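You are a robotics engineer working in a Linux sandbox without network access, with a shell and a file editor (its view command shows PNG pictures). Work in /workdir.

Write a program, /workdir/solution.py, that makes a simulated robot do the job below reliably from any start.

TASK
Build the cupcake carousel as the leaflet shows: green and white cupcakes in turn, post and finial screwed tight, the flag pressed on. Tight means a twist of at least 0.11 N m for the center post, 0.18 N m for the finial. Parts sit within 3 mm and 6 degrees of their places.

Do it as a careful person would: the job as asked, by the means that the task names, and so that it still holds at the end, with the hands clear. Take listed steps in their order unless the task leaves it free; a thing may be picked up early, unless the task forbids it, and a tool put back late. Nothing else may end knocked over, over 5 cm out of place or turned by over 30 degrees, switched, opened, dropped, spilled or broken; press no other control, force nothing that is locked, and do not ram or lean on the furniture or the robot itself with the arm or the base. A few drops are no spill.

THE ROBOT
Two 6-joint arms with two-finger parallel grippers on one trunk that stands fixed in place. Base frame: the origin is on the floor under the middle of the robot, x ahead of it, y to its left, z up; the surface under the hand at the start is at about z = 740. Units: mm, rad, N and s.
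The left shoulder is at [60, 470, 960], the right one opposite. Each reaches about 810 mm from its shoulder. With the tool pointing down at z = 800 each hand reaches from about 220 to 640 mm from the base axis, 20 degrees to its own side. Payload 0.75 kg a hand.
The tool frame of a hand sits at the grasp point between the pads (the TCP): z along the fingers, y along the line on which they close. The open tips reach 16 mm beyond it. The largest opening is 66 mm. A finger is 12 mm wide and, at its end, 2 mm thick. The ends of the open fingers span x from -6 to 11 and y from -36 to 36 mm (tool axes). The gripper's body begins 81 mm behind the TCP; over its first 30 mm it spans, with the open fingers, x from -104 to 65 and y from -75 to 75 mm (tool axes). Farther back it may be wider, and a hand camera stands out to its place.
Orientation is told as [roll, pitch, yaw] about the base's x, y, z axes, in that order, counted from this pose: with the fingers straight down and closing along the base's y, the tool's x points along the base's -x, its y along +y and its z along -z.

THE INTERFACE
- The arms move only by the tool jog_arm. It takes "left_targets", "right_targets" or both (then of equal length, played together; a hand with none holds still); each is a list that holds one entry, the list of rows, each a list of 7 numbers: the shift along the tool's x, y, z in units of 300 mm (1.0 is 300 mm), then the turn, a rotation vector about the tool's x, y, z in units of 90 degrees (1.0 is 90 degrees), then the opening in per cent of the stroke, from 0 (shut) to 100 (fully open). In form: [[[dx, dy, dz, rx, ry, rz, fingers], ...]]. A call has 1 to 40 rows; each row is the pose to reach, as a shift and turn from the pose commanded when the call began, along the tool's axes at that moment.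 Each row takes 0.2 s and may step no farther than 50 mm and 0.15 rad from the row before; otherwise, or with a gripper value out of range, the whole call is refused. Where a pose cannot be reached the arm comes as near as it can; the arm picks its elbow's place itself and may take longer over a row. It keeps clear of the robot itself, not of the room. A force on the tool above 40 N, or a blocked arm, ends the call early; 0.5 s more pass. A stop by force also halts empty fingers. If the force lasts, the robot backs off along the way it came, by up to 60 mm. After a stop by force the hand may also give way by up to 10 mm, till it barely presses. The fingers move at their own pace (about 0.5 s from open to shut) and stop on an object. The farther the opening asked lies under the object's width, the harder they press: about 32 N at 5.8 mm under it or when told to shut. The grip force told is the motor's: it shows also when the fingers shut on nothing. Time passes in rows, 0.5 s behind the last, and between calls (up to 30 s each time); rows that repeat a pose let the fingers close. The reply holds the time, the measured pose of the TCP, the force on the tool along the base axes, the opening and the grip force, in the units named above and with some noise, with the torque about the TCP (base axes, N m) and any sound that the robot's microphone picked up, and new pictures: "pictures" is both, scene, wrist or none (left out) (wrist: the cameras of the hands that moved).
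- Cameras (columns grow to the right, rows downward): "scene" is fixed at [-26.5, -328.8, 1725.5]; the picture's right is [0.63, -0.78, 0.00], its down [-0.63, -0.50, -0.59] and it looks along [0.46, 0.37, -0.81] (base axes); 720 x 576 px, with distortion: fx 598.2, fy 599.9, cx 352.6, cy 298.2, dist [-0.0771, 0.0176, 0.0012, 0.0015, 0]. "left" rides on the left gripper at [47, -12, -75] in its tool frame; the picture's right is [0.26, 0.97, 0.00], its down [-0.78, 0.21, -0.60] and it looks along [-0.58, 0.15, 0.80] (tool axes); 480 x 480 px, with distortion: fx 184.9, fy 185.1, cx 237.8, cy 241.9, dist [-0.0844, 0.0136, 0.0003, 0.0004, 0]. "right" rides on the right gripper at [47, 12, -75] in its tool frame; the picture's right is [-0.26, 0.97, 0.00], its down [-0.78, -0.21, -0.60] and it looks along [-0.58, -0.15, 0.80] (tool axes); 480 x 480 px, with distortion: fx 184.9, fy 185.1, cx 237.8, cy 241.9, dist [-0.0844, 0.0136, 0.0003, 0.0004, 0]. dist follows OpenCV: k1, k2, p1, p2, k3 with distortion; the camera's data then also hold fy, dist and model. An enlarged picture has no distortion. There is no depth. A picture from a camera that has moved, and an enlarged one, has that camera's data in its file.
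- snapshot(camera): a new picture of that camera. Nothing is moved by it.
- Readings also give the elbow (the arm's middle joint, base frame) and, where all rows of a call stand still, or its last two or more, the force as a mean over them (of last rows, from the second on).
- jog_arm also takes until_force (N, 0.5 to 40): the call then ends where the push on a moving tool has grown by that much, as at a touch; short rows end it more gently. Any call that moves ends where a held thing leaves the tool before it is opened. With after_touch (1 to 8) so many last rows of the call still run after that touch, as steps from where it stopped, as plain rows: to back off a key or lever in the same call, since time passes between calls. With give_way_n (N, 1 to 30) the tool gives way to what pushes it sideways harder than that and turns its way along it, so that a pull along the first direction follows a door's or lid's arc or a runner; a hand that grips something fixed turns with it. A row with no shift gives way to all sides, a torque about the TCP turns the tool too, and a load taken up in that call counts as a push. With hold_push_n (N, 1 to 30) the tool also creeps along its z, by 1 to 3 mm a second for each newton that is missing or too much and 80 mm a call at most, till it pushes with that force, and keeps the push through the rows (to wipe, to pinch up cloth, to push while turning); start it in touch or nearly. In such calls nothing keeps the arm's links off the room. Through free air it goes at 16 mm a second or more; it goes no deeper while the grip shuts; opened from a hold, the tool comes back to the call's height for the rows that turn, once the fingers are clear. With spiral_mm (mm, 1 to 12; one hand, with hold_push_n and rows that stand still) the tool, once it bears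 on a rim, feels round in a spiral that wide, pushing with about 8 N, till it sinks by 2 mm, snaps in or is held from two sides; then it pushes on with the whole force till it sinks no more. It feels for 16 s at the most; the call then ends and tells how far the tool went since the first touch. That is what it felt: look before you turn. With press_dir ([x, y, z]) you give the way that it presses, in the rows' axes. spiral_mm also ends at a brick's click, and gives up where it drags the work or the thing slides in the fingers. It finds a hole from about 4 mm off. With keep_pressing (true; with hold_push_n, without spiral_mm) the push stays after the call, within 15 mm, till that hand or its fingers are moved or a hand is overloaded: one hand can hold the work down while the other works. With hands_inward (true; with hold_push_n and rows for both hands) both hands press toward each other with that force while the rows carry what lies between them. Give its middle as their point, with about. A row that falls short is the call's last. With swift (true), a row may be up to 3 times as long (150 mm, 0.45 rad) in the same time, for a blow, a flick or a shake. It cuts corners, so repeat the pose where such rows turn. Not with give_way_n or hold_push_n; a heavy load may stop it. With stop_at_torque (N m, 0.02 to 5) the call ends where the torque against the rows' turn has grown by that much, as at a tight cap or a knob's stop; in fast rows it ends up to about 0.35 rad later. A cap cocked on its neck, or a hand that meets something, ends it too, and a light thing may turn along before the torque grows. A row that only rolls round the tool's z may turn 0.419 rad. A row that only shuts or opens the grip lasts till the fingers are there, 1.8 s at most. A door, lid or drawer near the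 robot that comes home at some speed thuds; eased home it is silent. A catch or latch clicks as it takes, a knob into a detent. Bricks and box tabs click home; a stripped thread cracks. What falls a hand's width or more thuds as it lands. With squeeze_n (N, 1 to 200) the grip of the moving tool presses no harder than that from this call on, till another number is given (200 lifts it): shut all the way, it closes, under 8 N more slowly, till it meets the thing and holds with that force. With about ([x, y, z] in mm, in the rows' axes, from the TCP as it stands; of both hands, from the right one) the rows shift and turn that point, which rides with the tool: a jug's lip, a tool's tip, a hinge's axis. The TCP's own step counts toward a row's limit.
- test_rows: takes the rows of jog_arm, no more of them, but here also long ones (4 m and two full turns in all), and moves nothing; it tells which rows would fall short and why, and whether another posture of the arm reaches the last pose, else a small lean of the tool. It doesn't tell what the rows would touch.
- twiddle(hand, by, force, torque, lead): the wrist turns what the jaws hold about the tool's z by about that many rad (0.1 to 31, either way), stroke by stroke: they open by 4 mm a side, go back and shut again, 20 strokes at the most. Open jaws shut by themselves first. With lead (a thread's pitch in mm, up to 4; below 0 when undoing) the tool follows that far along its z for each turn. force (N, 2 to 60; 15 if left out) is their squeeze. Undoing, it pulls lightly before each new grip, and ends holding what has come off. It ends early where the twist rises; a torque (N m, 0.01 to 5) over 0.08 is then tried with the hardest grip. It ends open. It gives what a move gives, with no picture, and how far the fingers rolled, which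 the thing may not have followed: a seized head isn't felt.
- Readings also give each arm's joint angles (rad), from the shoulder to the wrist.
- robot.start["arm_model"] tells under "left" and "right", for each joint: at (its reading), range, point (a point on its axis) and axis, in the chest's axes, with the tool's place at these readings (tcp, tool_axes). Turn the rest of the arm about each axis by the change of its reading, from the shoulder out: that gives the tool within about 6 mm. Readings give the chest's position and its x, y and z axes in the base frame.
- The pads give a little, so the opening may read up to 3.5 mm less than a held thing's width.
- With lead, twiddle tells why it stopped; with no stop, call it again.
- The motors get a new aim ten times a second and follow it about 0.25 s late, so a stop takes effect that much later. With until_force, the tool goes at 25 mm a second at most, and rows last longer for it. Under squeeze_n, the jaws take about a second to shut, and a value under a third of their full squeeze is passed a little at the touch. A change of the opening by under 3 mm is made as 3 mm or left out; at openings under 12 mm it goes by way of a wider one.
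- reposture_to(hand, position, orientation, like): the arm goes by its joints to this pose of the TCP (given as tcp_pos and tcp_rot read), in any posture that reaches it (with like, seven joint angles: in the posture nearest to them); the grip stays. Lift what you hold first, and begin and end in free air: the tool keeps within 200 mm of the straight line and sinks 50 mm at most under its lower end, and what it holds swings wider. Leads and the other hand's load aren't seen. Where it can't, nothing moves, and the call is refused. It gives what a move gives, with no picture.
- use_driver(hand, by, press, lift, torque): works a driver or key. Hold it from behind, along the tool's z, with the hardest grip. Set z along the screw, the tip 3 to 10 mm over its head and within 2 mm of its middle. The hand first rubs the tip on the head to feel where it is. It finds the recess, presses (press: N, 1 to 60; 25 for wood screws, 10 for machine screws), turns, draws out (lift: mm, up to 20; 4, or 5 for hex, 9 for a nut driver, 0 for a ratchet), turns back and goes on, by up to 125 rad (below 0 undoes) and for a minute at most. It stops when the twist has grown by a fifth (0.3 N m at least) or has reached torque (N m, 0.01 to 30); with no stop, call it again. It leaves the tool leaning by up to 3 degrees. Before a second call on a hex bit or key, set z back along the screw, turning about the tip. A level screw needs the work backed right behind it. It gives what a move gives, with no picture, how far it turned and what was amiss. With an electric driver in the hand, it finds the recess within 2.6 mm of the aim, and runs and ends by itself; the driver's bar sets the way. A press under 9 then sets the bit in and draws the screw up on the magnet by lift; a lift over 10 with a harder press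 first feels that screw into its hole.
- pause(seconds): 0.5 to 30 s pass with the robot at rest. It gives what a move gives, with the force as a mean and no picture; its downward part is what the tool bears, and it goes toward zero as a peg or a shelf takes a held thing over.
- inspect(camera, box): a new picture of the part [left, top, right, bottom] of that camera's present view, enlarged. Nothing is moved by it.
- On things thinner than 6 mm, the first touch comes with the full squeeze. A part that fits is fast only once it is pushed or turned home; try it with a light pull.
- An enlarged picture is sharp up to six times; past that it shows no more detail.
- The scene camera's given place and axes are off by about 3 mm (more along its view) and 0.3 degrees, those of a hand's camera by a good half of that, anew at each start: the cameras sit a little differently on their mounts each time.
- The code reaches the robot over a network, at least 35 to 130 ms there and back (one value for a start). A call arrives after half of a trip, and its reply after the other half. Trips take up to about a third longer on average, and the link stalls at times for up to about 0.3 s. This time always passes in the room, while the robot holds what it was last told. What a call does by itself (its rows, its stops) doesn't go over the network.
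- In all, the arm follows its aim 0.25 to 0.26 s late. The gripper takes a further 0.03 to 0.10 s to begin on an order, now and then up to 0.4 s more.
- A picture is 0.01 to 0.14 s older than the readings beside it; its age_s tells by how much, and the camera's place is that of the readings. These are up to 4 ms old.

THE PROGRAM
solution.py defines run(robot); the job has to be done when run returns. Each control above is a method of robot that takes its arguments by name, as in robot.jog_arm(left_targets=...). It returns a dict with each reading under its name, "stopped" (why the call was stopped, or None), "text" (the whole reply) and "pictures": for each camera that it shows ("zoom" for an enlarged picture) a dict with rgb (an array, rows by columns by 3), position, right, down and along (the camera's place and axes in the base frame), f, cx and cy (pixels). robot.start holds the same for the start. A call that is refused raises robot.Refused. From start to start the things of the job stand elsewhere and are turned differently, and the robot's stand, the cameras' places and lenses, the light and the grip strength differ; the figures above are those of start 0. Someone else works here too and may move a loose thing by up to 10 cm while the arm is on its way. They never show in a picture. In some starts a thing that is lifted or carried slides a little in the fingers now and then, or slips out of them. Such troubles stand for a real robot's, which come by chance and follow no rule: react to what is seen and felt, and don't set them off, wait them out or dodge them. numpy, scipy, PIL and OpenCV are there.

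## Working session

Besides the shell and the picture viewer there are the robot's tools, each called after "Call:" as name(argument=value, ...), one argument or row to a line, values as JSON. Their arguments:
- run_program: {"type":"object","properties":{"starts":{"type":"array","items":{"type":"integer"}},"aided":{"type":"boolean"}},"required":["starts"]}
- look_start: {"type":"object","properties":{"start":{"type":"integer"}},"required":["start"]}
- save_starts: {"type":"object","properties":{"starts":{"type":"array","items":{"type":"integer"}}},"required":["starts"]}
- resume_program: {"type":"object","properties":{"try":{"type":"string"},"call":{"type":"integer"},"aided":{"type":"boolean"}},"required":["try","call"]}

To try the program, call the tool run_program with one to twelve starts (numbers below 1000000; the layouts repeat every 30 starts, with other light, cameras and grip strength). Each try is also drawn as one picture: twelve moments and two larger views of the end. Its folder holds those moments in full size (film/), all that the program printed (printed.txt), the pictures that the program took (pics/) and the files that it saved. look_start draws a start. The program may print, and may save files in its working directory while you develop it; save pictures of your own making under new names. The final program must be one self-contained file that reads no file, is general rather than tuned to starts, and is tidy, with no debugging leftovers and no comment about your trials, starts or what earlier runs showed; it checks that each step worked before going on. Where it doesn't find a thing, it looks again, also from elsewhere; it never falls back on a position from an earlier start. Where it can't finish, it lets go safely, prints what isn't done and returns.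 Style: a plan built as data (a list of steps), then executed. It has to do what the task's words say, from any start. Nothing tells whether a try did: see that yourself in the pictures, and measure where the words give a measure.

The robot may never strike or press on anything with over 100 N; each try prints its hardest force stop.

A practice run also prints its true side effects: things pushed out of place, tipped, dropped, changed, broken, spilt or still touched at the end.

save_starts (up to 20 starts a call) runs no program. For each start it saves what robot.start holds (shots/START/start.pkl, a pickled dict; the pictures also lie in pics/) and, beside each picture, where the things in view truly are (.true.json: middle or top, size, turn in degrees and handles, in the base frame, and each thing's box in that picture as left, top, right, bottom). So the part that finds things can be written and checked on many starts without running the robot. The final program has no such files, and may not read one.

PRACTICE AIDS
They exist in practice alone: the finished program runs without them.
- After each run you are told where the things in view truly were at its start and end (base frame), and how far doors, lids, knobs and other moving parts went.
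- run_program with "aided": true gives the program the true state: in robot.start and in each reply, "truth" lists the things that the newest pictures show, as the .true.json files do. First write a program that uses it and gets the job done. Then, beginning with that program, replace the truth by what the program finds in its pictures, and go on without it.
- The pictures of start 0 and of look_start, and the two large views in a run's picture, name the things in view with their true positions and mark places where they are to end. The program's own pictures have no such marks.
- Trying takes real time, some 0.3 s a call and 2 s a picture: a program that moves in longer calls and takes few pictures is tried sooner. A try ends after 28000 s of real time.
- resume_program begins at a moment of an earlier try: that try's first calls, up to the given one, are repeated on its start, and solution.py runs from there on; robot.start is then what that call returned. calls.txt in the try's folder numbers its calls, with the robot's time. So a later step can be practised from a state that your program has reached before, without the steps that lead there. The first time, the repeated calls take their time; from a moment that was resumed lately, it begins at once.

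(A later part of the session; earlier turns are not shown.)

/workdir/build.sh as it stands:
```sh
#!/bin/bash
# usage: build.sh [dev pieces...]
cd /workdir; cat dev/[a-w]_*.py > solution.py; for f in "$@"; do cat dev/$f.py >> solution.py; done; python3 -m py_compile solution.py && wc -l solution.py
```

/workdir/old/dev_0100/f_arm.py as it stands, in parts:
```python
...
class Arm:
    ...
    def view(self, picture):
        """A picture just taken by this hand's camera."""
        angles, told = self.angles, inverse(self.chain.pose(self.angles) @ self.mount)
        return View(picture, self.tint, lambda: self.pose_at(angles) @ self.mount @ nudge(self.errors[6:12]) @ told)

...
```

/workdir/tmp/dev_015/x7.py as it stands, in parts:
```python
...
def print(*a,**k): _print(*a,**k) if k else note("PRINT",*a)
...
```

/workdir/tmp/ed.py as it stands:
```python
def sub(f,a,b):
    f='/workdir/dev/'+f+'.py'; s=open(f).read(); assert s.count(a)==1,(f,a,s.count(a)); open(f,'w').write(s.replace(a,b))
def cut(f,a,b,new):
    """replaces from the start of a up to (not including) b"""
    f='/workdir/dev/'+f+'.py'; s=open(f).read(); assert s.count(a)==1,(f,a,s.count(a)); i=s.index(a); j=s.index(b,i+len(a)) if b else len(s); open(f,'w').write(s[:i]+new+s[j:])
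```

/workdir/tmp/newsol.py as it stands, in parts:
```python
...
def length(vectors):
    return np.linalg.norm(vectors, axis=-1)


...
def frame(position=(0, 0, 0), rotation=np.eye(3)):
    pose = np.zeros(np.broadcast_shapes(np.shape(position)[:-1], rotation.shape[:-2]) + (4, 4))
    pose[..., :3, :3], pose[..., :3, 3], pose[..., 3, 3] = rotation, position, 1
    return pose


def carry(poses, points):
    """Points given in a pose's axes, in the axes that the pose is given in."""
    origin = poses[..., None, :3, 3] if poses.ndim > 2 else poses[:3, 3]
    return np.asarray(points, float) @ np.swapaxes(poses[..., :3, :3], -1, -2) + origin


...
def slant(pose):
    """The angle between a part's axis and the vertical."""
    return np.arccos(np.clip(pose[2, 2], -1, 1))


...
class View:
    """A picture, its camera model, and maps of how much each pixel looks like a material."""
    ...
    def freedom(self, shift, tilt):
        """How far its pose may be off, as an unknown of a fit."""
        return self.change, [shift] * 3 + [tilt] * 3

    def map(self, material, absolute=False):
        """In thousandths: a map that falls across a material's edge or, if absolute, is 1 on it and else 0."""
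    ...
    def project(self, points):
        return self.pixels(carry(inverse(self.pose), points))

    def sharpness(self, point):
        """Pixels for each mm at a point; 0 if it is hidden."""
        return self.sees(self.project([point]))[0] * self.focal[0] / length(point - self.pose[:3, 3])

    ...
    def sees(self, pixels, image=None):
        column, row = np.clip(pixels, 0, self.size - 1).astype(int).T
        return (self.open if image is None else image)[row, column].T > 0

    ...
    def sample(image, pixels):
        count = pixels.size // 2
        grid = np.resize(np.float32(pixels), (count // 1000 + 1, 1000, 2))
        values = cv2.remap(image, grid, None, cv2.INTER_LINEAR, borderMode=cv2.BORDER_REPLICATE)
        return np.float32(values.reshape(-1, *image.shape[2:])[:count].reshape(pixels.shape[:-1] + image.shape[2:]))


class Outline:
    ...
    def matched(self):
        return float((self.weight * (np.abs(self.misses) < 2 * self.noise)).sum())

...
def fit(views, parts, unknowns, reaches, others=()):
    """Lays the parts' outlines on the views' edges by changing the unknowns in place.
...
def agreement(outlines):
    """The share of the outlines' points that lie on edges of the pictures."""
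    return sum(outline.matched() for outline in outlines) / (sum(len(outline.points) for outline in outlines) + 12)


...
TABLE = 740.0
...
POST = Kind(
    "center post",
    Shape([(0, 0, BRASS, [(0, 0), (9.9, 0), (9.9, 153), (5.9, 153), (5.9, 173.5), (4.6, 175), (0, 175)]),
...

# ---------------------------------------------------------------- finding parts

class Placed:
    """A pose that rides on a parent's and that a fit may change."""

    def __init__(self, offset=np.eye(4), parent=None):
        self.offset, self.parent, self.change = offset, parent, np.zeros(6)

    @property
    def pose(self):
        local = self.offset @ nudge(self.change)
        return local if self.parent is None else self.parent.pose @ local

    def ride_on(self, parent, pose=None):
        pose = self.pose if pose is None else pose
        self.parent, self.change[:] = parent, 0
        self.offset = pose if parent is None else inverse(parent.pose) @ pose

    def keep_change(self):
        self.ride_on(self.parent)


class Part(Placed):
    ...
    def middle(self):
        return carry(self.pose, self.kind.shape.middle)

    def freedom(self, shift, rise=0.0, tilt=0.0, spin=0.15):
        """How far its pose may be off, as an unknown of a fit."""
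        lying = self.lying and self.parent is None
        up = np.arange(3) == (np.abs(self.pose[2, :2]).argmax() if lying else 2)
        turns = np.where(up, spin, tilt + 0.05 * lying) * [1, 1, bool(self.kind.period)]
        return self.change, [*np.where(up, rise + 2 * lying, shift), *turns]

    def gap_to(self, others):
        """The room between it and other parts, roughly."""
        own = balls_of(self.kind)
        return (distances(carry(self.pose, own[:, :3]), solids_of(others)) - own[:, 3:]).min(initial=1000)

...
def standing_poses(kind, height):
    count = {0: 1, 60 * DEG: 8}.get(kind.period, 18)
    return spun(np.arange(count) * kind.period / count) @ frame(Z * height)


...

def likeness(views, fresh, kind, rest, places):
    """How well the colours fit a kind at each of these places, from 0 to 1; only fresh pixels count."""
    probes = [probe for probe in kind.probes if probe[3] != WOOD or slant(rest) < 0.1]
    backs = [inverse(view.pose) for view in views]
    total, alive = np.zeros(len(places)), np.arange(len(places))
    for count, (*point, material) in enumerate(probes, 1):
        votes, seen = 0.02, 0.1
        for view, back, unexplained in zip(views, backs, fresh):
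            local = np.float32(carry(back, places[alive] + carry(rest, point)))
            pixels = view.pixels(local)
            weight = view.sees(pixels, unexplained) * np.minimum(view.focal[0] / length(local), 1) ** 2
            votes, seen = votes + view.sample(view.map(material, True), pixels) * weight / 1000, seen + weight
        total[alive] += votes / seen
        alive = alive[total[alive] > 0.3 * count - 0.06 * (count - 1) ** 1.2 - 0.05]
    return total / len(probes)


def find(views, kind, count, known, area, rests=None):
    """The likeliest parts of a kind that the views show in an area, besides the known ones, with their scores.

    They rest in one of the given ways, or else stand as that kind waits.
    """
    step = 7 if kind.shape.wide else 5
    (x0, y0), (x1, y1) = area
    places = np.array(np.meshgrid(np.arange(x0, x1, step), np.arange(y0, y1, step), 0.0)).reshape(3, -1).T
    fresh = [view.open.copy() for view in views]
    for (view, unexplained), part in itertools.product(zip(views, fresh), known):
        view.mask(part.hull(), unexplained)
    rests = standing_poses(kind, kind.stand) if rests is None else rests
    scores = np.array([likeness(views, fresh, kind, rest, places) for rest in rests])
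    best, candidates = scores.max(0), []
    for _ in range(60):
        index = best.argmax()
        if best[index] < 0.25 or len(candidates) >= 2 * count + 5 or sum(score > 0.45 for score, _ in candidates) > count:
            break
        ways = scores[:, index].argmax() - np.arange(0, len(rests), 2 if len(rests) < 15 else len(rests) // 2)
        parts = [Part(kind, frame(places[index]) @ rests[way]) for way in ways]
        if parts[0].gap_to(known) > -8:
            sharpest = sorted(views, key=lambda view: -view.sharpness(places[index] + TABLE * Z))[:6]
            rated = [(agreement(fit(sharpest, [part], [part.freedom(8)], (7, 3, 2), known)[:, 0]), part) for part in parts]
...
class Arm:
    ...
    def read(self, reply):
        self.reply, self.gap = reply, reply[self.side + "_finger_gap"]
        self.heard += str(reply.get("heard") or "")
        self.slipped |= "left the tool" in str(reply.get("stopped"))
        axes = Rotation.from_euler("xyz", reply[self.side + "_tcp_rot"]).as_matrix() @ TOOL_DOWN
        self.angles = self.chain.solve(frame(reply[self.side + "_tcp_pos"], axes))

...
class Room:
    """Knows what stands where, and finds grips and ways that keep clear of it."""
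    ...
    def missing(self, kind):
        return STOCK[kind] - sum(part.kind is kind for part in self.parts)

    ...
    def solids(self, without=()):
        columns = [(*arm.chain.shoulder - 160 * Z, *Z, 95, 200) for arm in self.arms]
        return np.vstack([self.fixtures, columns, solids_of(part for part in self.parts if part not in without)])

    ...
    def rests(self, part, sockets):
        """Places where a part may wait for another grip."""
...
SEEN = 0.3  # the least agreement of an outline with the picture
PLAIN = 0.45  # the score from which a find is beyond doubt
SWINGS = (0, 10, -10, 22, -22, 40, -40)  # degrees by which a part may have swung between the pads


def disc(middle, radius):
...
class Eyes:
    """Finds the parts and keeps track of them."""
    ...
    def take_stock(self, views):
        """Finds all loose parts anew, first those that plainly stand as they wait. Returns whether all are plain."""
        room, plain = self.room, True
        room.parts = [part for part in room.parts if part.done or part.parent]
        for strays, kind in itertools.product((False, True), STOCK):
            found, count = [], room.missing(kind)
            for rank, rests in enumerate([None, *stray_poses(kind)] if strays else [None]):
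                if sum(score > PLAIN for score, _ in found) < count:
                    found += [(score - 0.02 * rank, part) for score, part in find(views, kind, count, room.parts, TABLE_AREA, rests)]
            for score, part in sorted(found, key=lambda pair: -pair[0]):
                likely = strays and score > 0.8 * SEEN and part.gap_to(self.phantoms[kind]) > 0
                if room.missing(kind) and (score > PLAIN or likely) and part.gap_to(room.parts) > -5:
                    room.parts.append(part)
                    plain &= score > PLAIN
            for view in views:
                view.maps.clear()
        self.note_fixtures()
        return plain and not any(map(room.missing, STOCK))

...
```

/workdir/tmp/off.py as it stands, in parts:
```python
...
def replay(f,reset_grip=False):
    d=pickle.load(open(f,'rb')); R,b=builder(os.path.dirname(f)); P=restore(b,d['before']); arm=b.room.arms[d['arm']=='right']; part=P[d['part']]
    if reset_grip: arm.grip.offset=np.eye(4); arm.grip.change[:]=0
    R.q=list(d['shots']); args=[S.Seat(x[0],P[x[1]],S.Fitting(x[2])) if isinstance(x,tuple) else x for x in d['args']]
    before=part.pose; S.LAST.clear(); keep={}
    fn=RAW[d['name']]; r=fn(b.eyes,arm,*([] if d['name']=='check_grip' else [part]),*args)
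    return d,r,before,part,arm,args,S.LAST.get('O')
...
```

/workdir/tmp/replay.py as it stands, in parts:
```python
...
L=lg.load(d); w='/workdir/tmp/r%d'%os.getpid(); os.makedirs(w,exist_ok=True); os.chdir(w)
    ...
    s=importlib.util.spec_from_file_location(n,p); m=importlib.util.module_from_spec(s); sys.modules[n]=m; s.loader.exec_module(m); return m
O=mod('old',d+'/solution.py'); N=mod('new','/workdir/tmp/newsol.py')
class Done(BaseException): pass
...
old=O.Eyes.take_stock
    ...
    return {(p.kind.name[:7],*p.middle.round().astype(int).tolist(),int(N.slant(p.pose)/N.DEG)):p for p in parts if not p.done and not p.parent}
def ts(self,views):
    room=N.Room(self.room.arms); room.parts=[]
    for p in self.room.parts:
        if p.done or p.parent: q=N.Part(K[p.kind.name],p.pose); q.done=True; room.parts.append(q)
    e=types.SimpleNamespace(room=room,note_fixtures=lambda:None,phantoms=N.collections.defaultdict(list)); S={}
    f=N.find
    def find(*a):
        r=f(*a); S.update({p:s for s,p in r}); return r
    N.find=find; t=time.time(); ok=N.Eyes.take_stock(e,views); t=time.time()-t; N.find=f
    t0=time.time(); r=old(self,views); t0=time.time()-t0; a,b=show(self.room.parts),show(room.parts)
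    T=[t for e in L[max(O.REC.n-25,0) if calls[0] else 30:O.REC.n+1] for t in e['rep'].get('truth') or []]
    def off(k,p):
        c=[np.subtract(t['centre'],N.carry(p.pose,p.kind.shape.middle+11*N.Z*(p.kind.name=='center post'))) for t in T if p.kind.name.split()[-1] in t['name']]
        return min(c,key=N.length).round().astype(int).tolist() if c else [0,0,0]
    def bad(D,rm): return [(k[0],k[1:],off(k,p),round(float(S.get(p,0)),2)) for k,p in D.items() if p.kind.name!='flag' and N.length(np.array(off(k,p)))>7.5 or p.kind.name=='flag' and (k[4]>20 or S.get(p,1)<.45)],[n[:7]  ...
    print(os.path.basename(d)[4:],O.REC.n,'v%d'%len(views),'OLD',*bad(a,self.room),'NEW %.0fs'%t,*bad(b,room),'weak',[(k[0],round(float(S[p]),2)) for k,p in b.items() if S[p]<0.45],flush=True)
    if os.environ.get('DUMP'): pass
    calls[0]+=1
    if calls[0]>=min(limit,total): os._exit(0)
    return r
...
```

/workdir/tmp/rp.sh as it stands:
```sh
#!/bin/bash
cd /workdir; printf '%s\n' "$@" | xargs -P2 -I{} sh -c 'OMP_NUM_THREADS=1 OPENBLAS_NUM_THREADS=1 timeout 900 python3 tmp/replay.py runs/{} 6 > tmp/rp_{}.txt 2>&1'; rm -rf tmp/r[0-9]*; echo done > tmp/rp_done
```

View /workdir/tmp/a.jpg

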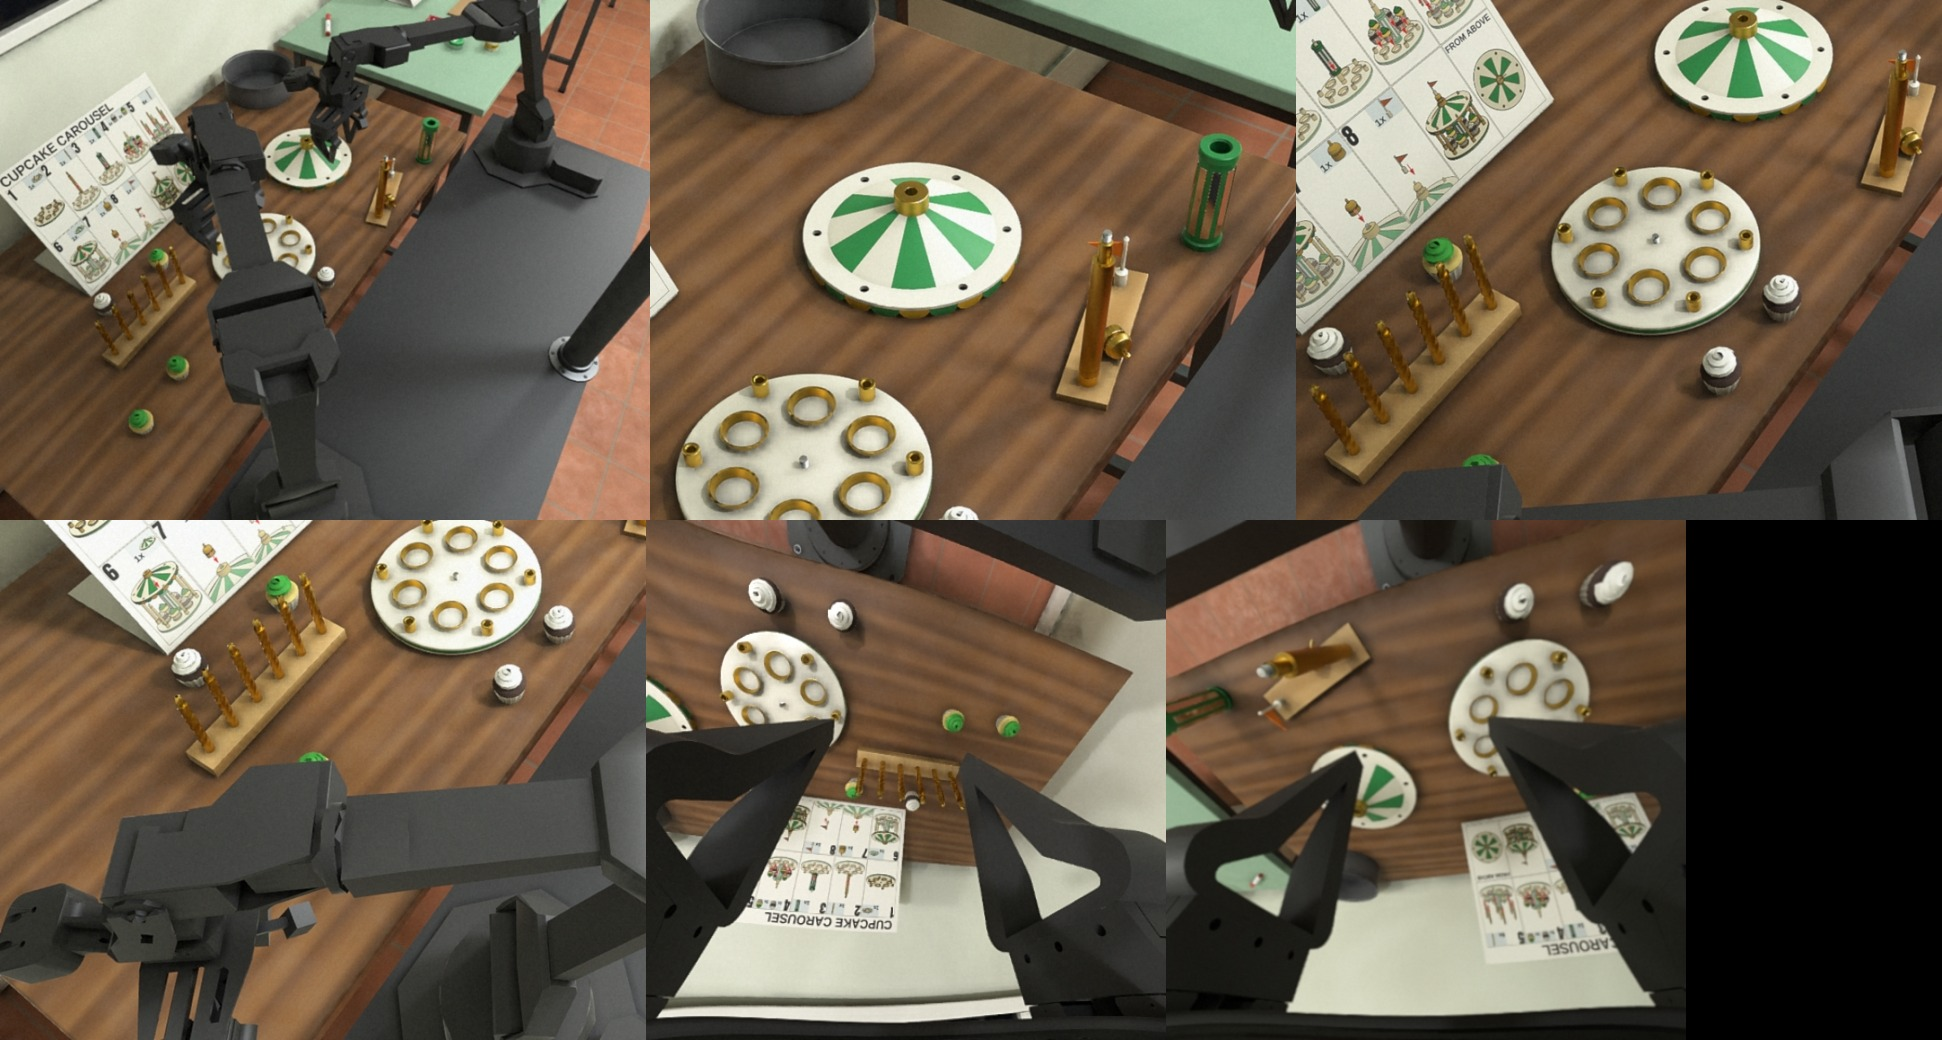

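```bash
cd /workdir; python3 - <<'E'
s=open('tmp/replay.py').read()
s=s.replace("def ts(self,views):\n","""def ts(self,views):
    if os.environ.get('DUMP'):
        calls[0]+=1
        pickle.dump(dict(views=[(v.rgb,v.open,v.pose,v.focal,v.camera.tint,v.camera.name,v.picture if hasattr(v,'picture') else None,{k:x for k,x in v.__dict__.items() if k not in('camera','maps','rgb','open')}) for v in views],
            known=[(p.kind.name,p.pose) for p in self.room.parts if p.done or p.parent],truth=[t for e in L[max(O.REC.n-25,0) if calls[0]>1 else 30:O.REC.n+1] for t in e['rep'].get('truth') or []]),open('/workdir/tmp/sv/%s_%03d.pkl'%(os.path.basename(d).replace('start',''),O.REC.n),'wb'))
        if calls[0]>=min(limit,total): os._exit(0)
        return old(self,views)
""")
open('tmp/replay2.py','w').write(s)
E
mkdir -p tmp/sv; cat dev/b_vision.py | sed -n 75,175p
```

```text
class View:
    """A picture, its camera model, and maps of how much each pixel looks like a material."""

    def __init__(self, picture, camera):
        self.camera, self.angles, self.change = camera, camera.arm.angles if camera.arm else None, np.zeros(6)
        self.focal = np.array([picture["f"], picture.get("fy", picture["f"])])
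        self.centre = np.array([picture["cx"], picture["cy"]])
        self.distortion = np.array(picture.get("dist", np.zeros(5)), float)
        self.size = np.array(picture["rgb"].shape[1::-1])
        self.rgb = cv2.GaussianBlur(np.uint8(picture["rgb"]), (0, 0), 0.8)
        self.open = np.pad(np.ones(self.size[::-1] - 8, np.uint8), 4)
        self.maps, self.screens = {}, []

    @property
    def pose(self):
        return self.camera.pose_at(self.angles) @ nudge(self.change)

    def freedom(self, shift, tilt):
        """How far its pose may be off, as an unknown of a fit."""
        return self.change, [shift] * 3 + [tilt] * 3

    def map(self, material, absolute=False):
        """In thousandths: a map that falls across a material's edge or, if absolute, is 1 on it and else 0."""
        if (material, absolute) not in self.maps:
            red, green, blue = cv2.split(np.log(self.rgb / np.float32(self.camera.tint) + 4))
            warm, leafy, yellow = red - blue, green - red, green - blue
            hue = np.abs(warm) + np.abs(leafy)
            falling = {
                BRASS: lambda: np.minimum(warm, 1.8) + 0.5 * np.minimum(leafy + 0.3, 0),
                WHITE: lambda: 0.7 * blue - 0.6 * hue,
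                PALE: lambda: 0.7 * blue - 0.6 * hue - 1.2 * np.maximum(hue - 0.5, 0),
                GREEN: lambda: 1.2 * np.clip(leafy, -0.1, 0.9),
                STEEL: lambda: -np.abs(warm),
                HOLE: lambda: -0.7 * green,
                CAKE: lambda: 0.6 * green + yellow,
                DARK: lambda: -0.7 * green,
                ORANGE: lambda: 0.5 * warm - leafy,
            }
            showing = {
                BRASS: lambda: ramp(yellow, 0.45, 0.75) * ramp(leafy, 0.15, 0) * ramp(leafy, -0.9, -0.65),
                WHITE: lambda: ramp(hue, 0.45, 0.25) * ramp(green, 4.4, 4.8),
                GREEN: lambda: ramp(leafy, 0.2, 0.5),
                ORANGE: lambda: ramp(leafy, -0.45, -0.7) * ramp(warm, 0.9, 1.3),
                WOOD: lambda: ramp(warm, 0.2, 0.35) * ramp(leafy, -0.05, -0.15) * ramp(yellow, 0.7, 0.5),
            }
            self.maps[material, absolute] = np.int16(1000 * (showing if absolute else falling)[material]())
        return self.maps[material, absolute]

    def pixels(self, points):
        """Pixels of points given in the camera's own axes."""
        flat = np.clip(points[..., :2] / np.maximum(points[..., 2:], 1.0), -9, 9)
        if self.distortion.any():
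            k1, k2, p1, p2, _ = self.distortion
            x, y = flat[..., 0], flat[..., 1]
            r2 = x * x + y * y
            gain = 1 + k1 * r2 + k2 * r2 * r2
            flat = np.stack([x * gain + 2 * p1 * x * y + p2 * (r2 + 2 * x * x),
                             y * gain + p1 * (r2 + 2 * y * y) + 2 * p2 * x * y], -1)
        return flat * self.focal + self.centre

    def project(self, points):
        return self.pixels(carry(inverse(self.pose), points))

    def sharpness(self, point):
        """Pixels for each mm at a point; 0 if it is hidden."""
        return self.sees(self.project([point]))[0] * self.focal[0] / length(point - self.pose[:3, 3])

    def mask(self, body, image=None):
        """Leaves out the pixels in which the hull of these points shows."""
        local = carry(inverse(self.pose), body)
        local = local[local[:, 2] > 6]
        if len(local) > 2:
            flat = local[:, :2] / local[:, 2:]
            flat /= np.maximum(length(flat) / 4, 1)[:, None]
            hull = cv2.convexHull(np.float32(flat))[:, 0]
            border = np.linspace(hull, np.roll(hull, -1, 0), 6, axis=1).reshape(-1, 2)
            outline = np.int32(self.pixels(100 * np.c_[border, np.ones(len(border))]))
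            cv2.fillPoly(self.open if image is None else image, [outline], 0)

    def screen(self, body):
        """Notes that the hull of these points hides what lies behind it."""
        self.mask(body)
        self.screens.append(ConvexHull(carry(inverse(self.pose), body)).equations)

    def shows(self, points):
        """Whether points, given in the camera's own axes, are in the picture and behind no screen."""
        pixels = self.pixels(points)
        shown = (points[:, 2] > 8) & ((pixels > 4) & (pixels < self.size - 4)).all(1)
        doubtful = np.flatnonzero(shown & ~self.sees(pixels))
        for planes in self.screens if len(doubtful) else ():
            rates = points[doubtful] @ planes[:, :3].T
            crossings = -planes[:, 3] / rates
            shown[doubtful] &= np.where(rates < 0, crossings, 0).max(1) > np.where(rates > 0, crossings, 1).min(1)
        return shown

    def sees(self, pixels, image=None):
        column, row = np.clip(pixels, 0, self.size - 1).astype(int).T
        return (self.open if image is None else image)[row, column].T > 0
```

```bash
cd /workdir; pkill -f rp.sh; pkill -f xargs; pkill -f replay.py; cat tmp/rp_016*.txt | grep -v "start10[23]" | cut -c1-260; python3 - <<'E'
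s=open('tmp/replay2.py').read()
a=s.index("        pickle.dump(dict(views="); b=s.index("            known=")
s=s[:a]+"        pickle.dump(dict(views=[(v.pose,v.camera.tint,v.camera.name,{k:(cv2.imencode('.png',x)[1] if k in('rgb','open') else x) for k,x in v.__dict__.items() if k not in('camera','maps')}) for v in views],base=self.base.pose,\n"+s[b:]
open('tmp/replay2.py','w').write(s)
E
cat > tmp/rp.sh <<'E'
#!/bin/bash
cd /workdir; printf '%s\n' "$@" | xargs -P2 -I{} sh -c 'DUMP=1 OMP_NUM_THREADS=1 OPENBLAS_NUM_THREADS=1 timeout 600 python3 tmp/replay2.py runs/{} 5 > tmp/rp_{}.txt 2>&1'; rm -rf tmp/r[0-9]*; echo done > tmp/rp_done
E
rm -f tmp/rp_*; (nohup tmp/rp.sh 016_start103 016_start94 $(ls runs | grep -E "^01[3456]_" | grep -v "016_start103\|016_start94" | sort -r) >/dev/null 2>&1 &); sleep 100; ls -la tmp/sv; sed -n 176,309p dev/b_vision.py
```

```text
total 67416
drwxr-xr-x  2 agent agent    4096 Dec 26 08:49 .
drwxr-xr-x 43 agent agent    4096 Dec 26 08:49 ..
-rw-r--r--  1 agent agent 7986905 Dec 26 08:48 016_103_061.pkl
-rw-r--r--  1 agent agent 6074784 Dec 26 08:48 016_103_082.pkl
-rw-r--r--  1 agent agent 6814362 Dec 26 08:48 016_103_107.pkl
-rw-r--r--  1 agent agent 4312367 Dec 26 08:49 016_103_142.pkl
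-rw-r--r--  1 agent agent 6774873 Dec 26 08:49 016_103_167.pkl
-rw-r--r--  1 agent agent 7694693 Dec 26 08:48 016_94_061.pkl
-rw-r--r--  1 agent agent 2906786 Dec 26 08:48 016_94_087.pkl
-rw-r--r--  1 agent agent 6007752 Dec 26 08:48 016_94_101.pkl
-rw-r--r--  1 agent agent 4156444 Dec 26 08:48 016_94_137.pkl
-rw-r--r--  1 agent agent 4194730 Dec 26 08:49 016_94_161.pkl
-rw-r--r--  1 agent agent 7781775 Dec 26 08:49 016_99_062.pkl
-rw-r--r--  1 agent agent 4299819 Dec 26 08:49 016_99_248.pkl
    @staticmethod
    def sample(image, pixels):
        count = pixels.size // 2
        grid = np.resize(np.float32(pixels), (count // 1000 + 1, 1000, 2))
        values = cv2.remap(image, grid, None, cv2.INTER_LINEAR, borderMode=cv2.BORDER_REPLICATE)
        return np.float32(values.reshape(-1, *image.shape[2:])[:count].reshape(pixels.shape[:-1] + image.shape[2:]))


class Outline:
    """The edges that a shape should show in a view, and where the picture has them."""

    def __init__(self, view, shape, pose, others=()):
        self.view = view
        eye = inverse(pose)[:3, 3]
        rows = shape.outline(eye, (6 if shape.wide else 4) / view.focal[0])
        rows = rows[view.shows(carry(pose, rows[:, :3]))]
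        rays = rows[:, :3] - eye
        across = unit(np.cross(rays, rows[:, 3:6]))
        facing = (across * rows[:, 6:9]).sum(1)
        across *= np.sign(facing)[:, None]
        scale, keep = view.focal[0] / length(rays), np.abs(facing) > 0.25
        for gap in (1.0, 3.5):
            beside = unit(rays + across * (gap / scale)[:, None]) @ pose[:3, :3].T
            for other, other_pose in [(shape, pose), *others]:
                middle = carry(other_pose, other.middle)
                near = np.flatnonzero(keep & (length(np.cross(beside, middle)) < other.radius))
                if len(near):
                    back = inverse(other_pose)
                    depth, material = other.cast(back[:3, 3], beside[near] @ back[:3, :3].T)
                    keep[near] = (material != rows[near, 9]) & (depth > length(rays[near]) - 3 * gap / scale[near] - 1.5)
        self.points, self.material, self.scale = rows[keep, :3], rows[keep, 9].astype(int), scale[keep]
        self.pixels = view.pixels(carry(pose, self.points))
        motion = np.stack([view.pixels(carry(pose, self.points + 0.01 * axis)) - self.pixels for axis in (X, Y, Z)], 1)
        self.normals = unit(np.einsum("na,nab->nb", rows[keep, 3:6], motion))[:, ::-1] * [1, -1]
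        self.normals *= np.sign(np.einsum("na,nab,nb->n", across[keep], motion, self.normals))[:, None]
        gradient = np.einsum("nab,nb->na", motion, self.normals) / 0.01
        self.jacobian = np.c_[gradient, np.cross(self.points, gradient)]
        self.noise = np.hypot(0.7, shape.roughness * self.scale)
        self.misses = self.weight = np.zeros(len(self.points))
        self.reach = 3

    def search(self, millimetres):
        """Looks for each edge that near to where it should be."""
        if not len(self.points):
            return
        view = self.view
        self.reach = reach = int(np.clip(millimetres * np.median(self.scale), 3, 40))
        offsets = np.arange(-reach - 4, reach + 5.0)
        lines = self.pixels[:, None] + offsets[:, None] * self.normals[:, None]
        strips = np.array([lines + side * self.normals[:, None, ::-1] * [1, -1] for side in (-1.5, 0, 1.5)])
        looks = np.zeros(strips.shape[1:3])
        for material in np.unique(self.material):
            own = self.material == material
            looks[own] = view.sample(view.map(material), strips[:, own]).mean(0) / 1000
        inside = (looks[:, 2:-6] + looks[:, 3:-5]) / 2
        drop = inside - (looks[:, 5:-3] + looks[:, 6:-2]) / 2
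        drop = np.where(self.material[:, None] == PALE, np.maximum(drop, -0.7 * drop) * ramp(inside, 2.0, 2.4), drop)
        best = (np.minimum(drop, 0.4 + 0.3 * drop) * np.exp(-0.5 * (offsets[4:-4] / (reach + 1.0)) ** 2)).argmax(1)
        rows = np.arange(len(best))
        near = view.sample(view.rgb, strips[:, rows[:, None], best[:, None] + np.arange(1, 8)]).mean(0)
        outer, contrast = near[:, -1] / view.camera.tint, (near[:, 0] - near[:, -1]) / view.camera.tint
        share = ((near / view.camera.tint - outer[:, None]) * contrast[:, None]).sum(2) / ((contrast ** 2).sum(1)[:, None] + 1)
        self.misses = -offsets[best + 4] - np.clip(np.clip(share, 0, 1).sum(1) - 3.5, -1.5, 1.5)
        on_robot = (outer.max(1) < 62) & (outer.max(1) + 6 < 1.3 * (outer.min(1) + 6)) & view.sees(self.pixels)
        self.weight = ramp(drop[rows, best], 0.08, 0.28) * ~on_robot

    def matched(self):
        return float((self.weight * (np.abs(self.misses) < 2 * self.noise)).sum())

    def best_slide(self, reach):
        """The shift in the picture, of so many pixels at most, that fits the edges best."""
        step = max(1.0, reach / 14)
        grid = np.arange(-reach, reach + 0.1, step)
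        slides = np.array(list(itertools.product(grid, grid)))
        total = -1e-3 * length(slides)
        for material in np.unique(self.material):
            own = np.flatnonzero(self.material == material)
            looks = cv2.GaussianBlur(self.view.map(material), (0, 0), 0.6 * step)
            pixels, gap = self.pixels[own] + slides[:, None], (1.5 + 0.6 * step) * self.normals[own]
            drop = self.view.sample(looks, pixels - gap) - self.view.sample(looks, pixels + gap)
            total += np.clip(drop / 1000, -0.3, 0.5).sum(1)
        return slides[total.argmax()]


def fit(views, parts, unknowns, reaches, others=()):
    """Lays the parts' outlines on the views' edges by changing the unknowns in place.

    An unknown is a vector that the poses depend on, with its likely size. The outlines are searched within each
    reach (mm) in turn. Returns them, by view and part.
    """
    sizes = np.concatenate([size for _, size in unknowns]).astype(float)
    free = np.flatnonzero(sizes)
    values = np.concatenate([vector for vector, _ in unknowns])

    def poses_at(values, things):
        for (vector, _), piece in zip(unknowns, np.split(values, np.cumsum([len(v) for v, _ in unknowns]))):
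            vector[:] = piece
        return inverse([view.pose for view in views])[:, None] @ np.array([thing.pose @ thing.squash for thing in things])

    def effect(index):
        step = back @ poses_at(values + 1e-3 * sizes * (np.arange(len(sizes)) == index), parts)
        return 1e3 * step[..., [0, 1, 2, 2, 0, 1], [3, 3, 3, 1, 2, 0]]

    back = inverse(poses_at(values, parts))
    effects = np.stack([effect(index) for index in free], -1)
    things = list(parts) + [other for other in others if other not in parts]
    for reach in reaches:
        outlines = np.empty((len(views), len(parts)), object)
        for row, poses in enumerate(poses_at(values, things)):
            placed = [(thing.kind.shape, pose) for thing, pose in zip(things, poses)]
            for column in range(len(parts)):
                outline = outlines[row, column] = Outline(views[row], *placed[column],
                                                          placed[:column] + placed[column + 1:])
                outline.search(reach)
        for strictness in (1, 2, 4):
            curvature, slope, jacobians = np.eye(len(free)), values[free] / sizes[free], []
            for outline, effect_on in zip(outlines.flat, effects.reshape(-1, 6, len(free))):
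                tolerance = np.maximum(outline.reach / strictness, 1.2 * outline.noise)
                weight = outline.weight / (1 + (outline.misses / tolerance) ** 2) ** 2
                weight /= np.maximum(outline.noise, outline.reach / 4) ** 2 * (1 + outline.weight.sum() / 40)
                jacobians.append(outline.jacobian @ effect_on)
                curvature += (jacobians[-1].T * weight) @ jacobians[-1]
                slope += (jacobians[-1].T * weight) @ outline.misses
            step = -np.linalg.solve(curvature, slope)
            values[free] += step * sizes[free]
            for outline, jacobian in zip(outlines.flat, jacobians):
                outline.misses = outline.misses + jacobian @ step
    poses_at(values, parts)
    return outlines


def agreement(outlines):
    """The share of the outlines' points that lie on edges of the pictures."""
    return sum(outline.matched() for outline in outlines) / (sum(len(outline.points) for outline in outlines) + 12)
```

```bash
cd /workdir; cat > tmp/svlib.py <<'E'
import sys,os,pickle,numpy as np,cv2,types,importlib.util,time,collections
np.set_printoptions(precision=2,suppress=True,linewidth=200)
s=importlib.util.spec_from_file_location('new',os.environ.get('SOL','/workdir/tmp/newsol.py')); N=importlib.util.module_from_spec(s); sys.modules['new']=N; s.loader.exec_module(N)
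K={k.name:k for k in [N.BASE,*N.STOCK]}
class Cam:
    def __init__(s,pose,tint,name): s.p,s.tint,s.name=pose,tint,name
    def pose_at(s,a): return s.p
def load(f):
    d=pickle.load(open(f,'rb')); V=[]
    for pose,tint,name,dd in d['views']:
        v=N.View.__new__(N.View); v.__dict__.update(dd); v.rgb=cv2.imdecode(dd['rgb'],1); v.open=cv2.imdecode(dd['open'],0); v.maps={}; v.change=np.zeros(6); v.camera=Cam(pose,tint,name); V.append(v)
    known=[]
    for n,p in d['known']: q=N.Part(K[n],p); q.done=True; known.append(q)
    T={}
    for t in d['truth']: T[t['name'],*np.round(np.array(t['centre'])/8)]=t
    return V,known,list(T.values())
def stock(V,known):
    room=N.Room([]); room.parts=list(known); S={}; f=N.find
    e=N.Eyes.__new__(N.Eyes); e.room=room; e.note_fixtures=lambda:None; e.phantoms=collections.defaultdict(list); e.base=known[0]
    def find(*a):
        r=f(*a); S.update({p:s for s,p in r}); return r
    N.find=find; ok=e.take_stock(V); N.find=f
    return ok,room,S
def off(p,T):
    c=[np.subtract(t['centre'],N.carry(p.pose,p.kind.shape.middle+11*N.Z*(p.kind.name=='center post'))) for t in T if p.kind.name.split()[-1] in t['name']]
    return min(c,key=N.length) if c else np.zeros(3)
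E
cat > tmp/p1.py <<'E'
from svlib import *
V,known,T=load('/workdir/tmp/sv/016_103_061.pkl')
print([(t['name'][-6:],t['centre']) for t in T if 'drum' in t['name'] or 'cake' in t['name']])
for kind,pl in ((N.DRUM,(289,-442,0)),(N.WHITE_CUPCAKE,(641,350,0))):
    pl=np.array(pl,float); rest=N.standing_poses(kind,kind.stand)[0]; print(kind.name)
    fresh=[v.open.copy() for v in V]
    print('likeness',N.likeness(V,fresh,kind,rest,pl[None]))
    for i,v in enumerate(V):
        P=np.array([p[:3] for p in kind.probes])+pl+740*N.Z; px=v.project(P); se=v.sees(px)
        if se.any(): print(i,v.camera.name,'%.2f'%v.sharpness(pl+740*N.Z),[round(float(v.sample(v.map(m[3],True),q[None])[0])/1000,1) if s else '-' for m,q,s in zip(kind.probes,px,se)])
    part=N.Part(kind,N.frame(pl)@rest); sh=sorted(V,key=lambda v:-v.sharpness(pl+740*N.Z))[:6]
    O=N.fit(sh,[part],[part.freedom(8)],(7,3,2),known)[:,0]; print('agree',N.agreement(O),[(V.index(o.view),len(o.points),round(o.matched())) for o in O],part.pose[:3,3])
    print([(round(s,2),p.pose[:2,3].round()) for s,p in N.find(V,kind,4,known,N.TABLE_AREA)])
E
cd tmp; python3 p1.py
```

```text
[('r drum', [286.0, -443.0, 800.0]), ('upcake', [410.0, 373.0, 766.0]), ('upcake', [286.0, 41.0, 766.0]), ('upcake', [623.0, 198.0, 766.0]), ('upcake', [289.0, 152.0, 766.0]), ('upcake', [394.0, 489.0, 766.0]), ('upcake', [637.0, 348.0, 766.0])]
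drum
likeness [0.68]
0 scene 1.00 [1.0, 1.0, 1.0, 1.0, 1.0, 1.0, 0.3, 1.0, 0.0]
6 left 0.32 ['-', '-', '-', '-', '-', '-', 0.1, 1.0, '-']
11 left 0.19 [0.0, 0.4, 0.3, 0.0, 0.0, 0.0, 0.0, 0.0, 0.0]
16 right 0.48 [0.1, 0.1, 0.2, '-', '-', '-', 0.3, 0.5, 0.1]
19 right 0.42 ['-', '-', '-', 1.0, 1.0, '-', 0.0, 1.0, 0.3]
20 right 0.29 ['-', '-', '-', '-', '-', '-', 0.0, 0.7, '-']
21 right 0.52 [1.0, 0.7, 1.0, 1.0, 1.0, 1.0, 0.0, 0.3, 0.7]
agree 0.6829941853393563 [(0, 65, 54), (21, 38, 23), (16, 26, 16), (19, 18, 14), (6, 7, 6), (20, 6, 4)] [ 289.35 -441.87  740.  ]
[(np.float64(0.22), array([ 287., -437.])), (np.float64(0.06), array([ 468., -184.])), (np.float64(0.04), array([ 447., -127.])), (np.float64(0.04), array([ 488., -315.]))]
white cupcake
likeness [0.83]
1 scene 0.99 [1.0, 1.0, 1.0, 1.0, 1.0, 1.0, 0.0, 1.0, 1.0]
2 scene 0.81 [1.0, 1.0, 1.0, 1.0, 1.0, 1.0, 0.0, 0.9, 1.0]
4 left 0.45 [1.0, 1.0, 1.0, 1.0, 1.0, 1.0, 0.0, 1.0, 1.0]
5 left 0.40 [1.0, 1.0, 1.0, 1.0, 1.0, 1.0, 0.9, 1.0, 1.0]
8 left 0.28 [0.0, 0.3, 0.7, 0.0, 0.0, 0.0, 0.0, 1.0, 1.0]
9 left 0.31 [0.0, 1.0, 1.0, 0.0, 0.0, '-', 0.0, 1.0, 1.0]
10 left 0.35 [1.0, 1.0, 1.0, 1.0, 1.0, 1.0, 0.1, 0.0, 0.0]
11 left 0.46 [1.0, 1.0, 1.0, 1.0, 1.0, 1.0, 0.0, 1.0, 0.0]
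12 left 0.26 [1.0, 1.0, 0.9, 0.0, 0.0, 0.0, 1.0, 1.0, 1.0]
13 right 0.22 [1.0, 1.0, 0.8, 0.9, 1.0, 1.0, 1.0, 0.7, 1.0]
14 right 0.23 [1.0, 1.0, 1.0, 1.0, 1.0, 1.0, 1.0, 1.0, 1.0]
15 right 0.29 [1.0, 1.0, 1.0, 1.0, 1.0, 1.0, 1.0, 1.0, 1.0]
17 right 0.28 [1.0, 1.0, 1.0, 1.0, 1.0, 0.8, 1.0, 0.8, 0.6]
18 right 0.23 [0.1, 1.0, 1.0, 1.0, 0.6, 0.0, 1.0, 0.2, 0.6]
20 right 0.00 ['-', '-', '-', '-', '-', '-', '-', '-', 1.0]
21 right 0.17 [1.0, 1.0, 1.0, 1.0, 1.0, 1.0, 0.0, 1.0, 0.9]
agree 0.6963718029902531 [(1, 85, 62), (2, 75, 54), (11, 46, 29), (4, 39, 27), (5, 40, 31), (10, 28, 23)] [641.52 348.43 740.  ]
[(np.float64(0.65), array([293., 151.])), (np.float64(0.59), array([290.,  42.])), (np.float64(0.12), array([704., 167.])), (np.float64(0.11), array([701., 123.]))]
```

```bash
cd /workdir/tmp; cat > p2.py <<'E'
from svlib import *
V,known,T=load('/workdir/tmp/sv/016_103_061.pkl')
kind=N.DRUM; rest=N.standing_poses(kind,kind.stand)[0]; fresh=[v.open.copy() for v in V]
xs,ys=np.arange(275,305,5),np.arange(-460,-420,5)
P=np.array([(x,y,0) for x in xs for y in ys],float); print(N.likeness(V,fresh,kind,rest,P).reshape(len(xs),-1))
A=[]
for pl in P:
    part=N.Part(kind,N.frame(pl)@rest); sh=sorted(V,key=lambda v:-v.sharpness(pl+740*N.Z))[:6]
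    O=N.fit(sh,[part],[part.freedom(8)],(7,3,2),known)[:,0]; A.append(N.agreement(O))
print(np.reshape(A,(len(xs),-1)))
E
python3 p2.py; ls sv | wc -l
```

```text
[[0.28 0.28 0.32 0.45 0.47 0.47 0.46 0.44]
 [0.47 0.49 0.48 0.45 0.42 0.57 0.6  0.56]
 [0.41 0.49 0.47 0.53 0.57 0.62 0.67 0.56]
 [0.   0.03 0.54 0.65 0.65 0.58 0.52 0.03]
 [0.   0.   0.   0.   0.   0.02 0.03 0.03]
 [0.   0.   0.   0.   0.   0.   0.   0.  ]]
[[0.16 0.17 0.16 0.16 0.2  0.21 0.17 0.13]
 [0.19 0.17 0.15 0.65 0.66 0.39 0.15 0.21]
 [0.18 0.17 0.69 0.66 0.65 0.65 0.27 0.22]
 [0.16 0.5  0.69 0.67 0.67 0.67 0.65 0.16]
 [0.22 0.49 0.7  0.69 0.68 0.69 0.57 0.16]
 [0.14 0.15 0.46 0.68 0.67 0.58 0.26 0.11]]
17
```

```bash
cd /workdir; cp tmp/newsol.py tmp/sol_a.py; cat > tmp/e11.py <<'E'
import sys; sys.path.insert(0,'/workdir/tmp')
from ed import *
cut('e_find','''    best, candidates = scores.max(0), []
''',None,'''    best, found = scores.max(0), []
    for tried in range(36):
        index, plain = best.argmax(), sum(score > PLAIN for score, _ in found)
        if plain > count or best[index] < (0.25 if tried < 2 * count + 5 else 0.5 + (plain == count)):
            break
        ways = scores[:, index].argmax() - np.arange(0, len(rests), 2 if len(rests) < 15 else len(rests) // 2)
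        parts, score = [Part(kind, frame(places[index]) @ rests[way]) for way in ways], PLAIN
        if parts[0].gap_to(known) > -8:
            match, part = max(((settle(views, part, known), part) for part in parts), key=lambda pair: pair[0])
            score = match * np.sqrt(best[index])
            found = apart([*found, (score, part)], known)
        best[length(places - places[index]) < max(kind.solids[0][2], 14) * (0.6 if score < PLAIN else 1)] = 0
    return found[:count]
''')
sub('e_find','''def find(views''','''def settle(views, part, known):
    """Fits a part to the views that show its place best, a second time if in doubt. Returns the agreement."""
    sharpest = sorted(views, key=lambda view: -view.sharpness(part.middle * [1, 1, 0] + TABLE * Z))[:6]
    for _ in range(2):
        match = agreement(fit(sharpest, [part], [part.freedom(8)], (7, 3, 2), known)[:, 0])
        part.keep_change()
        if not 0.18 < match < 0.55:
            break
    return match


def apart(rated, known):
    """Of pairs of score and part, the best ones that stand neither in each other nor in known parts, the best first."""
    kept = []
    for score, part in sorted(rated, key=lambda pair: -pair[0]):
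        if part.gap_to([*known, *(other for _, other in kept)]) > -5:
            kept.append((score, part))
    return kept


def find(views''')
sub('h_eyes','''PLAIN = 0.45  # the score from which a find is beyond doubt
''','')
sub('e_find','''class Placed:''','''PLAIN = 0.45  # the score from which a find is beyond doubt


class Placed:''')
sub('e_find','''finding parts

PLAIN''','''finding parts

PLAIN''')
sub('h_eyes','''            for score, part in sorted(found, key=lambda pair: -pair[0]):
                likely = strays and score > 0.8 * SEEN and part.gap_to(self.phantoms[kind]) > 0
                if room.missing(kind) and (score > PLAIN or likely) and part.gap_to(room.parts) > -5:
''','''            for score, part in apart(found, room.parts):
                likely = strays and score > 0.8 * SEEN and part.gap_to(self.phantoms[kind]) > 0
                if room.missing(kind) and (score > PLAIN or likely):
''')
E
python3 tmp/e11.py; ./build.sh && cp solution.py tmp/newsol.py; cat > tmp/bench.py <<'E'
from svlib import *
for f in sys.argv[1:]:
    V,known,T=load(f); t=time.process_time(); ok,room,S=stock(V,known); t=time.process_time()-t
    L=[p for p in room.parts if p not in known]; O={p:off(p,T) for p in L}
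    med=np.median([O[p] for p in L if p.kind is not N.FLAG]+[np.zeros(3)],0)*[1,1,0]
    bad=[(p.kind.name[:7],*p.middle.round().astype(int).tolist(),int(N.slant(p.pose)/N.DEG),(O[p]-med).round().astype(int).tolist(),round(float(S[p]),2)) for p in L if (N.length(O[p]-med)>9 if p.kind is not N.FLAG else p.lying)]
    print(os.path.basename(f)[:-4],'v%d %.0fs'%(len(V),t),'OK' if ok else '--','BAD' if bad else '',*bad,*['MISS '+k.name[:7] for k in N.STOCK if room.missing(k)],*['weak %s %.2f'%(p.kind.name[:7],S[p]) for p in L if S[p]<.45],flush=True)
E
cd tmp; timeout 500 python3 bench.py sv/016_103_* sv/016_94_* | cut -c1-250; ls sv | wc -l
```

```text
2060 solution.py
016_103_061 v22 17s OK 
016_103_082 v17 15s OK 
016_103_107 v17 15s OK BAD ('finial', 288, -237, 763, 83, [-9, 5, 1], 0.59)
016_103_142 v11 26s -- BAD ('center ', 249, -33, 749, 91, [-25, -22, 2], 0.39) weak center  0.39
016_103_167 v17 22s OK BAD ('center ', 267, -28, 738, 96, [-43, -26, 13], 0.49) ('finial', 290, -236, 760, 103, [-10, 6, 4], 0.7)
016_94_061 v22 16s OK 
016_94_087 v7 43s -- BAD ('white c', 710, 154, 759, 104, [-111, 87, 7], 0.32) ('white c', 758, -102, 761, 102, [-159, 343, 5], 0.28) weak white c 0.32 weak white c 0.28
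016_94_101 v15 56s -- BAD ('white c', 710, 137, 764, 100, [-111, 104, 2], 0.34) weak white c 0.34
016_94_137 v11 28s OK BAD ('center ', 421, -96, 774, 85, [0, 7, -11], 0.54)
016_94_161 v11 25s OK 
44
```

```bash
cd /workdir/tmp; cat > p3.py <<'E'
from svlib import *
f,kind,x,y=sys.argv[1:5]; V,known,T=load('sv/'+f+'.pkl'); kind=getattr(N,kind); pl=np.array([float(x),float(y),0]); rest=N.standing_poses(kind,kind.stand)[0]
print([(t['name'][-6:],t['centre']) for t in T if kind.name.split()[-1] in t['name']])
fresh=[v.open.copy() for v in V]; print('likeness',N.likeness(V,fresh,kind,rest,pl[None])); ims=[]
for i,v in enumerate(V):
    P=np.array([p[:3] for p in kind.probes])+pl+kind.stand*N.Z; px=v.project(P); se=v.sees(px)
    if se.any():
        print(i,v.camera.name,'%.2f'%v.sharpness(pl+740*N.Z),[round(float(v.sample(v.map(m[3],True),q[None])[0])/1000,1) if s else '-' for m,q,s in zip(kind.probes,px,se)])
        c=px.mean(0); r=int(70*v.focal[0]/N.length(P[0]-v.pose[:3,3])); ims.append(cv2.resize(cv2.getRectSubPix((v.rgb*(0.6+0.4*v.open[...,None])).astype(np.uint8),(2*r,2*r),tuple(c))[...,::-1],(240,240)))
part=N.Part(kind,N.frame(pl)@rest); print('settle',N.settle(V,part,known),part.middle)
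ims+=[ims[0]*0]*(-len(ims)%6); cv2.imwrite('a.jpg',np.vstack([np.hstack(ims[i:i+6]) for i in range(0,len(ims),6)]))
E
python3 p3.py 016_94_101 WHITE_CUPCAKE 599 240
```

```text
[('upcake', [337.0, 180.0, 766.0]), ('upcake', [333.0, 22.0, 766.0]), ('upcake', [743.0, 456.0, 766.0]), ('upcake', [597.0, 240.0, 766.0]), ('upcake', [382.0, 275.0, 766.0]), ('upcake', [328.0, 350.0, 766.0])]
likeness [0.83]
0 left 0.40 ['-', '-', '-', '-', '-', '-', 0.0, 0.0, 1.0]
1 left 0.41 ['-', '-', '-', '-', '-', '-', '-', 1.0, '-']
2 left 0.00 ['-', '-', '-', '-', '-', '-', '-', 1.0, '-']
3 left 0.00 [1.0, 1.0, 1.0, '-', '-', '-', 0.3, 1.0, '-']
5 scene 0.00 [1.0, 1.0, '-', '-', '-', '-', 1.0, '-', '-']
6 scene 0.00 [1.0, 1.0, '-', '-', '-', 1.0, 1.0, '-', '-']
7 left 0.32 [1.0, 1.0, 1.0, 1.0, 1.0, 1.0, 0.4, 1.0, '-']
9 left 0.28 [1.0, 1.0, 1.0, 1.0, 1.0, 1.0, 1.0, 1.0, 1.0]
11 left 0.25 [1.0, 1.0, 1.0, 0.2, 0.1, 0.6, 0.2, 1.0, 1.0]
13 scene 0.00 [1.0, 1.0, '-', '-', '-', '-', 1.0, '-', '-']
14 scene 0.00 [1.0, 1.0, '-', '-', '-', 1.0, 1.0, '-', '-']
settle 0.4823809524227802 [598.73 238.93 762.31]
```

```bash
cd /workdir/tmp; for i in $(seq 56); do [ -f rp_done ] && break; sleep 10; done; ls sv | wc -l; ls rp_* | wc -l
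```

```text
97
35
```

```bash
cd /workdir/tmp; for i in $(seq 57); do [ -f rp_done ] && break; sleep 10; done; ls sv | wc -l; ls rp_* | wc -l; cat rp_01*.txt | cut -c1-100 | sort | uniq -c | head
```

```text
123
49
```

```bash
cd /workdir/tmp; export OMP_NUM_THREADS=1 OPENBLAS_NUM_THREADS=1; ls sv/*.pkl | awk 'NR%2' > l1.txt; ls sv/*.pkl | awk 'NR%2==0' > l2.txt; (nohup python3 bench.py $(cat l1.txt) > b1.txt 2>&1 &); (nohup python3 bench.py $(cat l2.txt) > b2.txt 2>&1 &); sleep 575; cat b1.txt b2.txt | wc -l
```

```text
82
```

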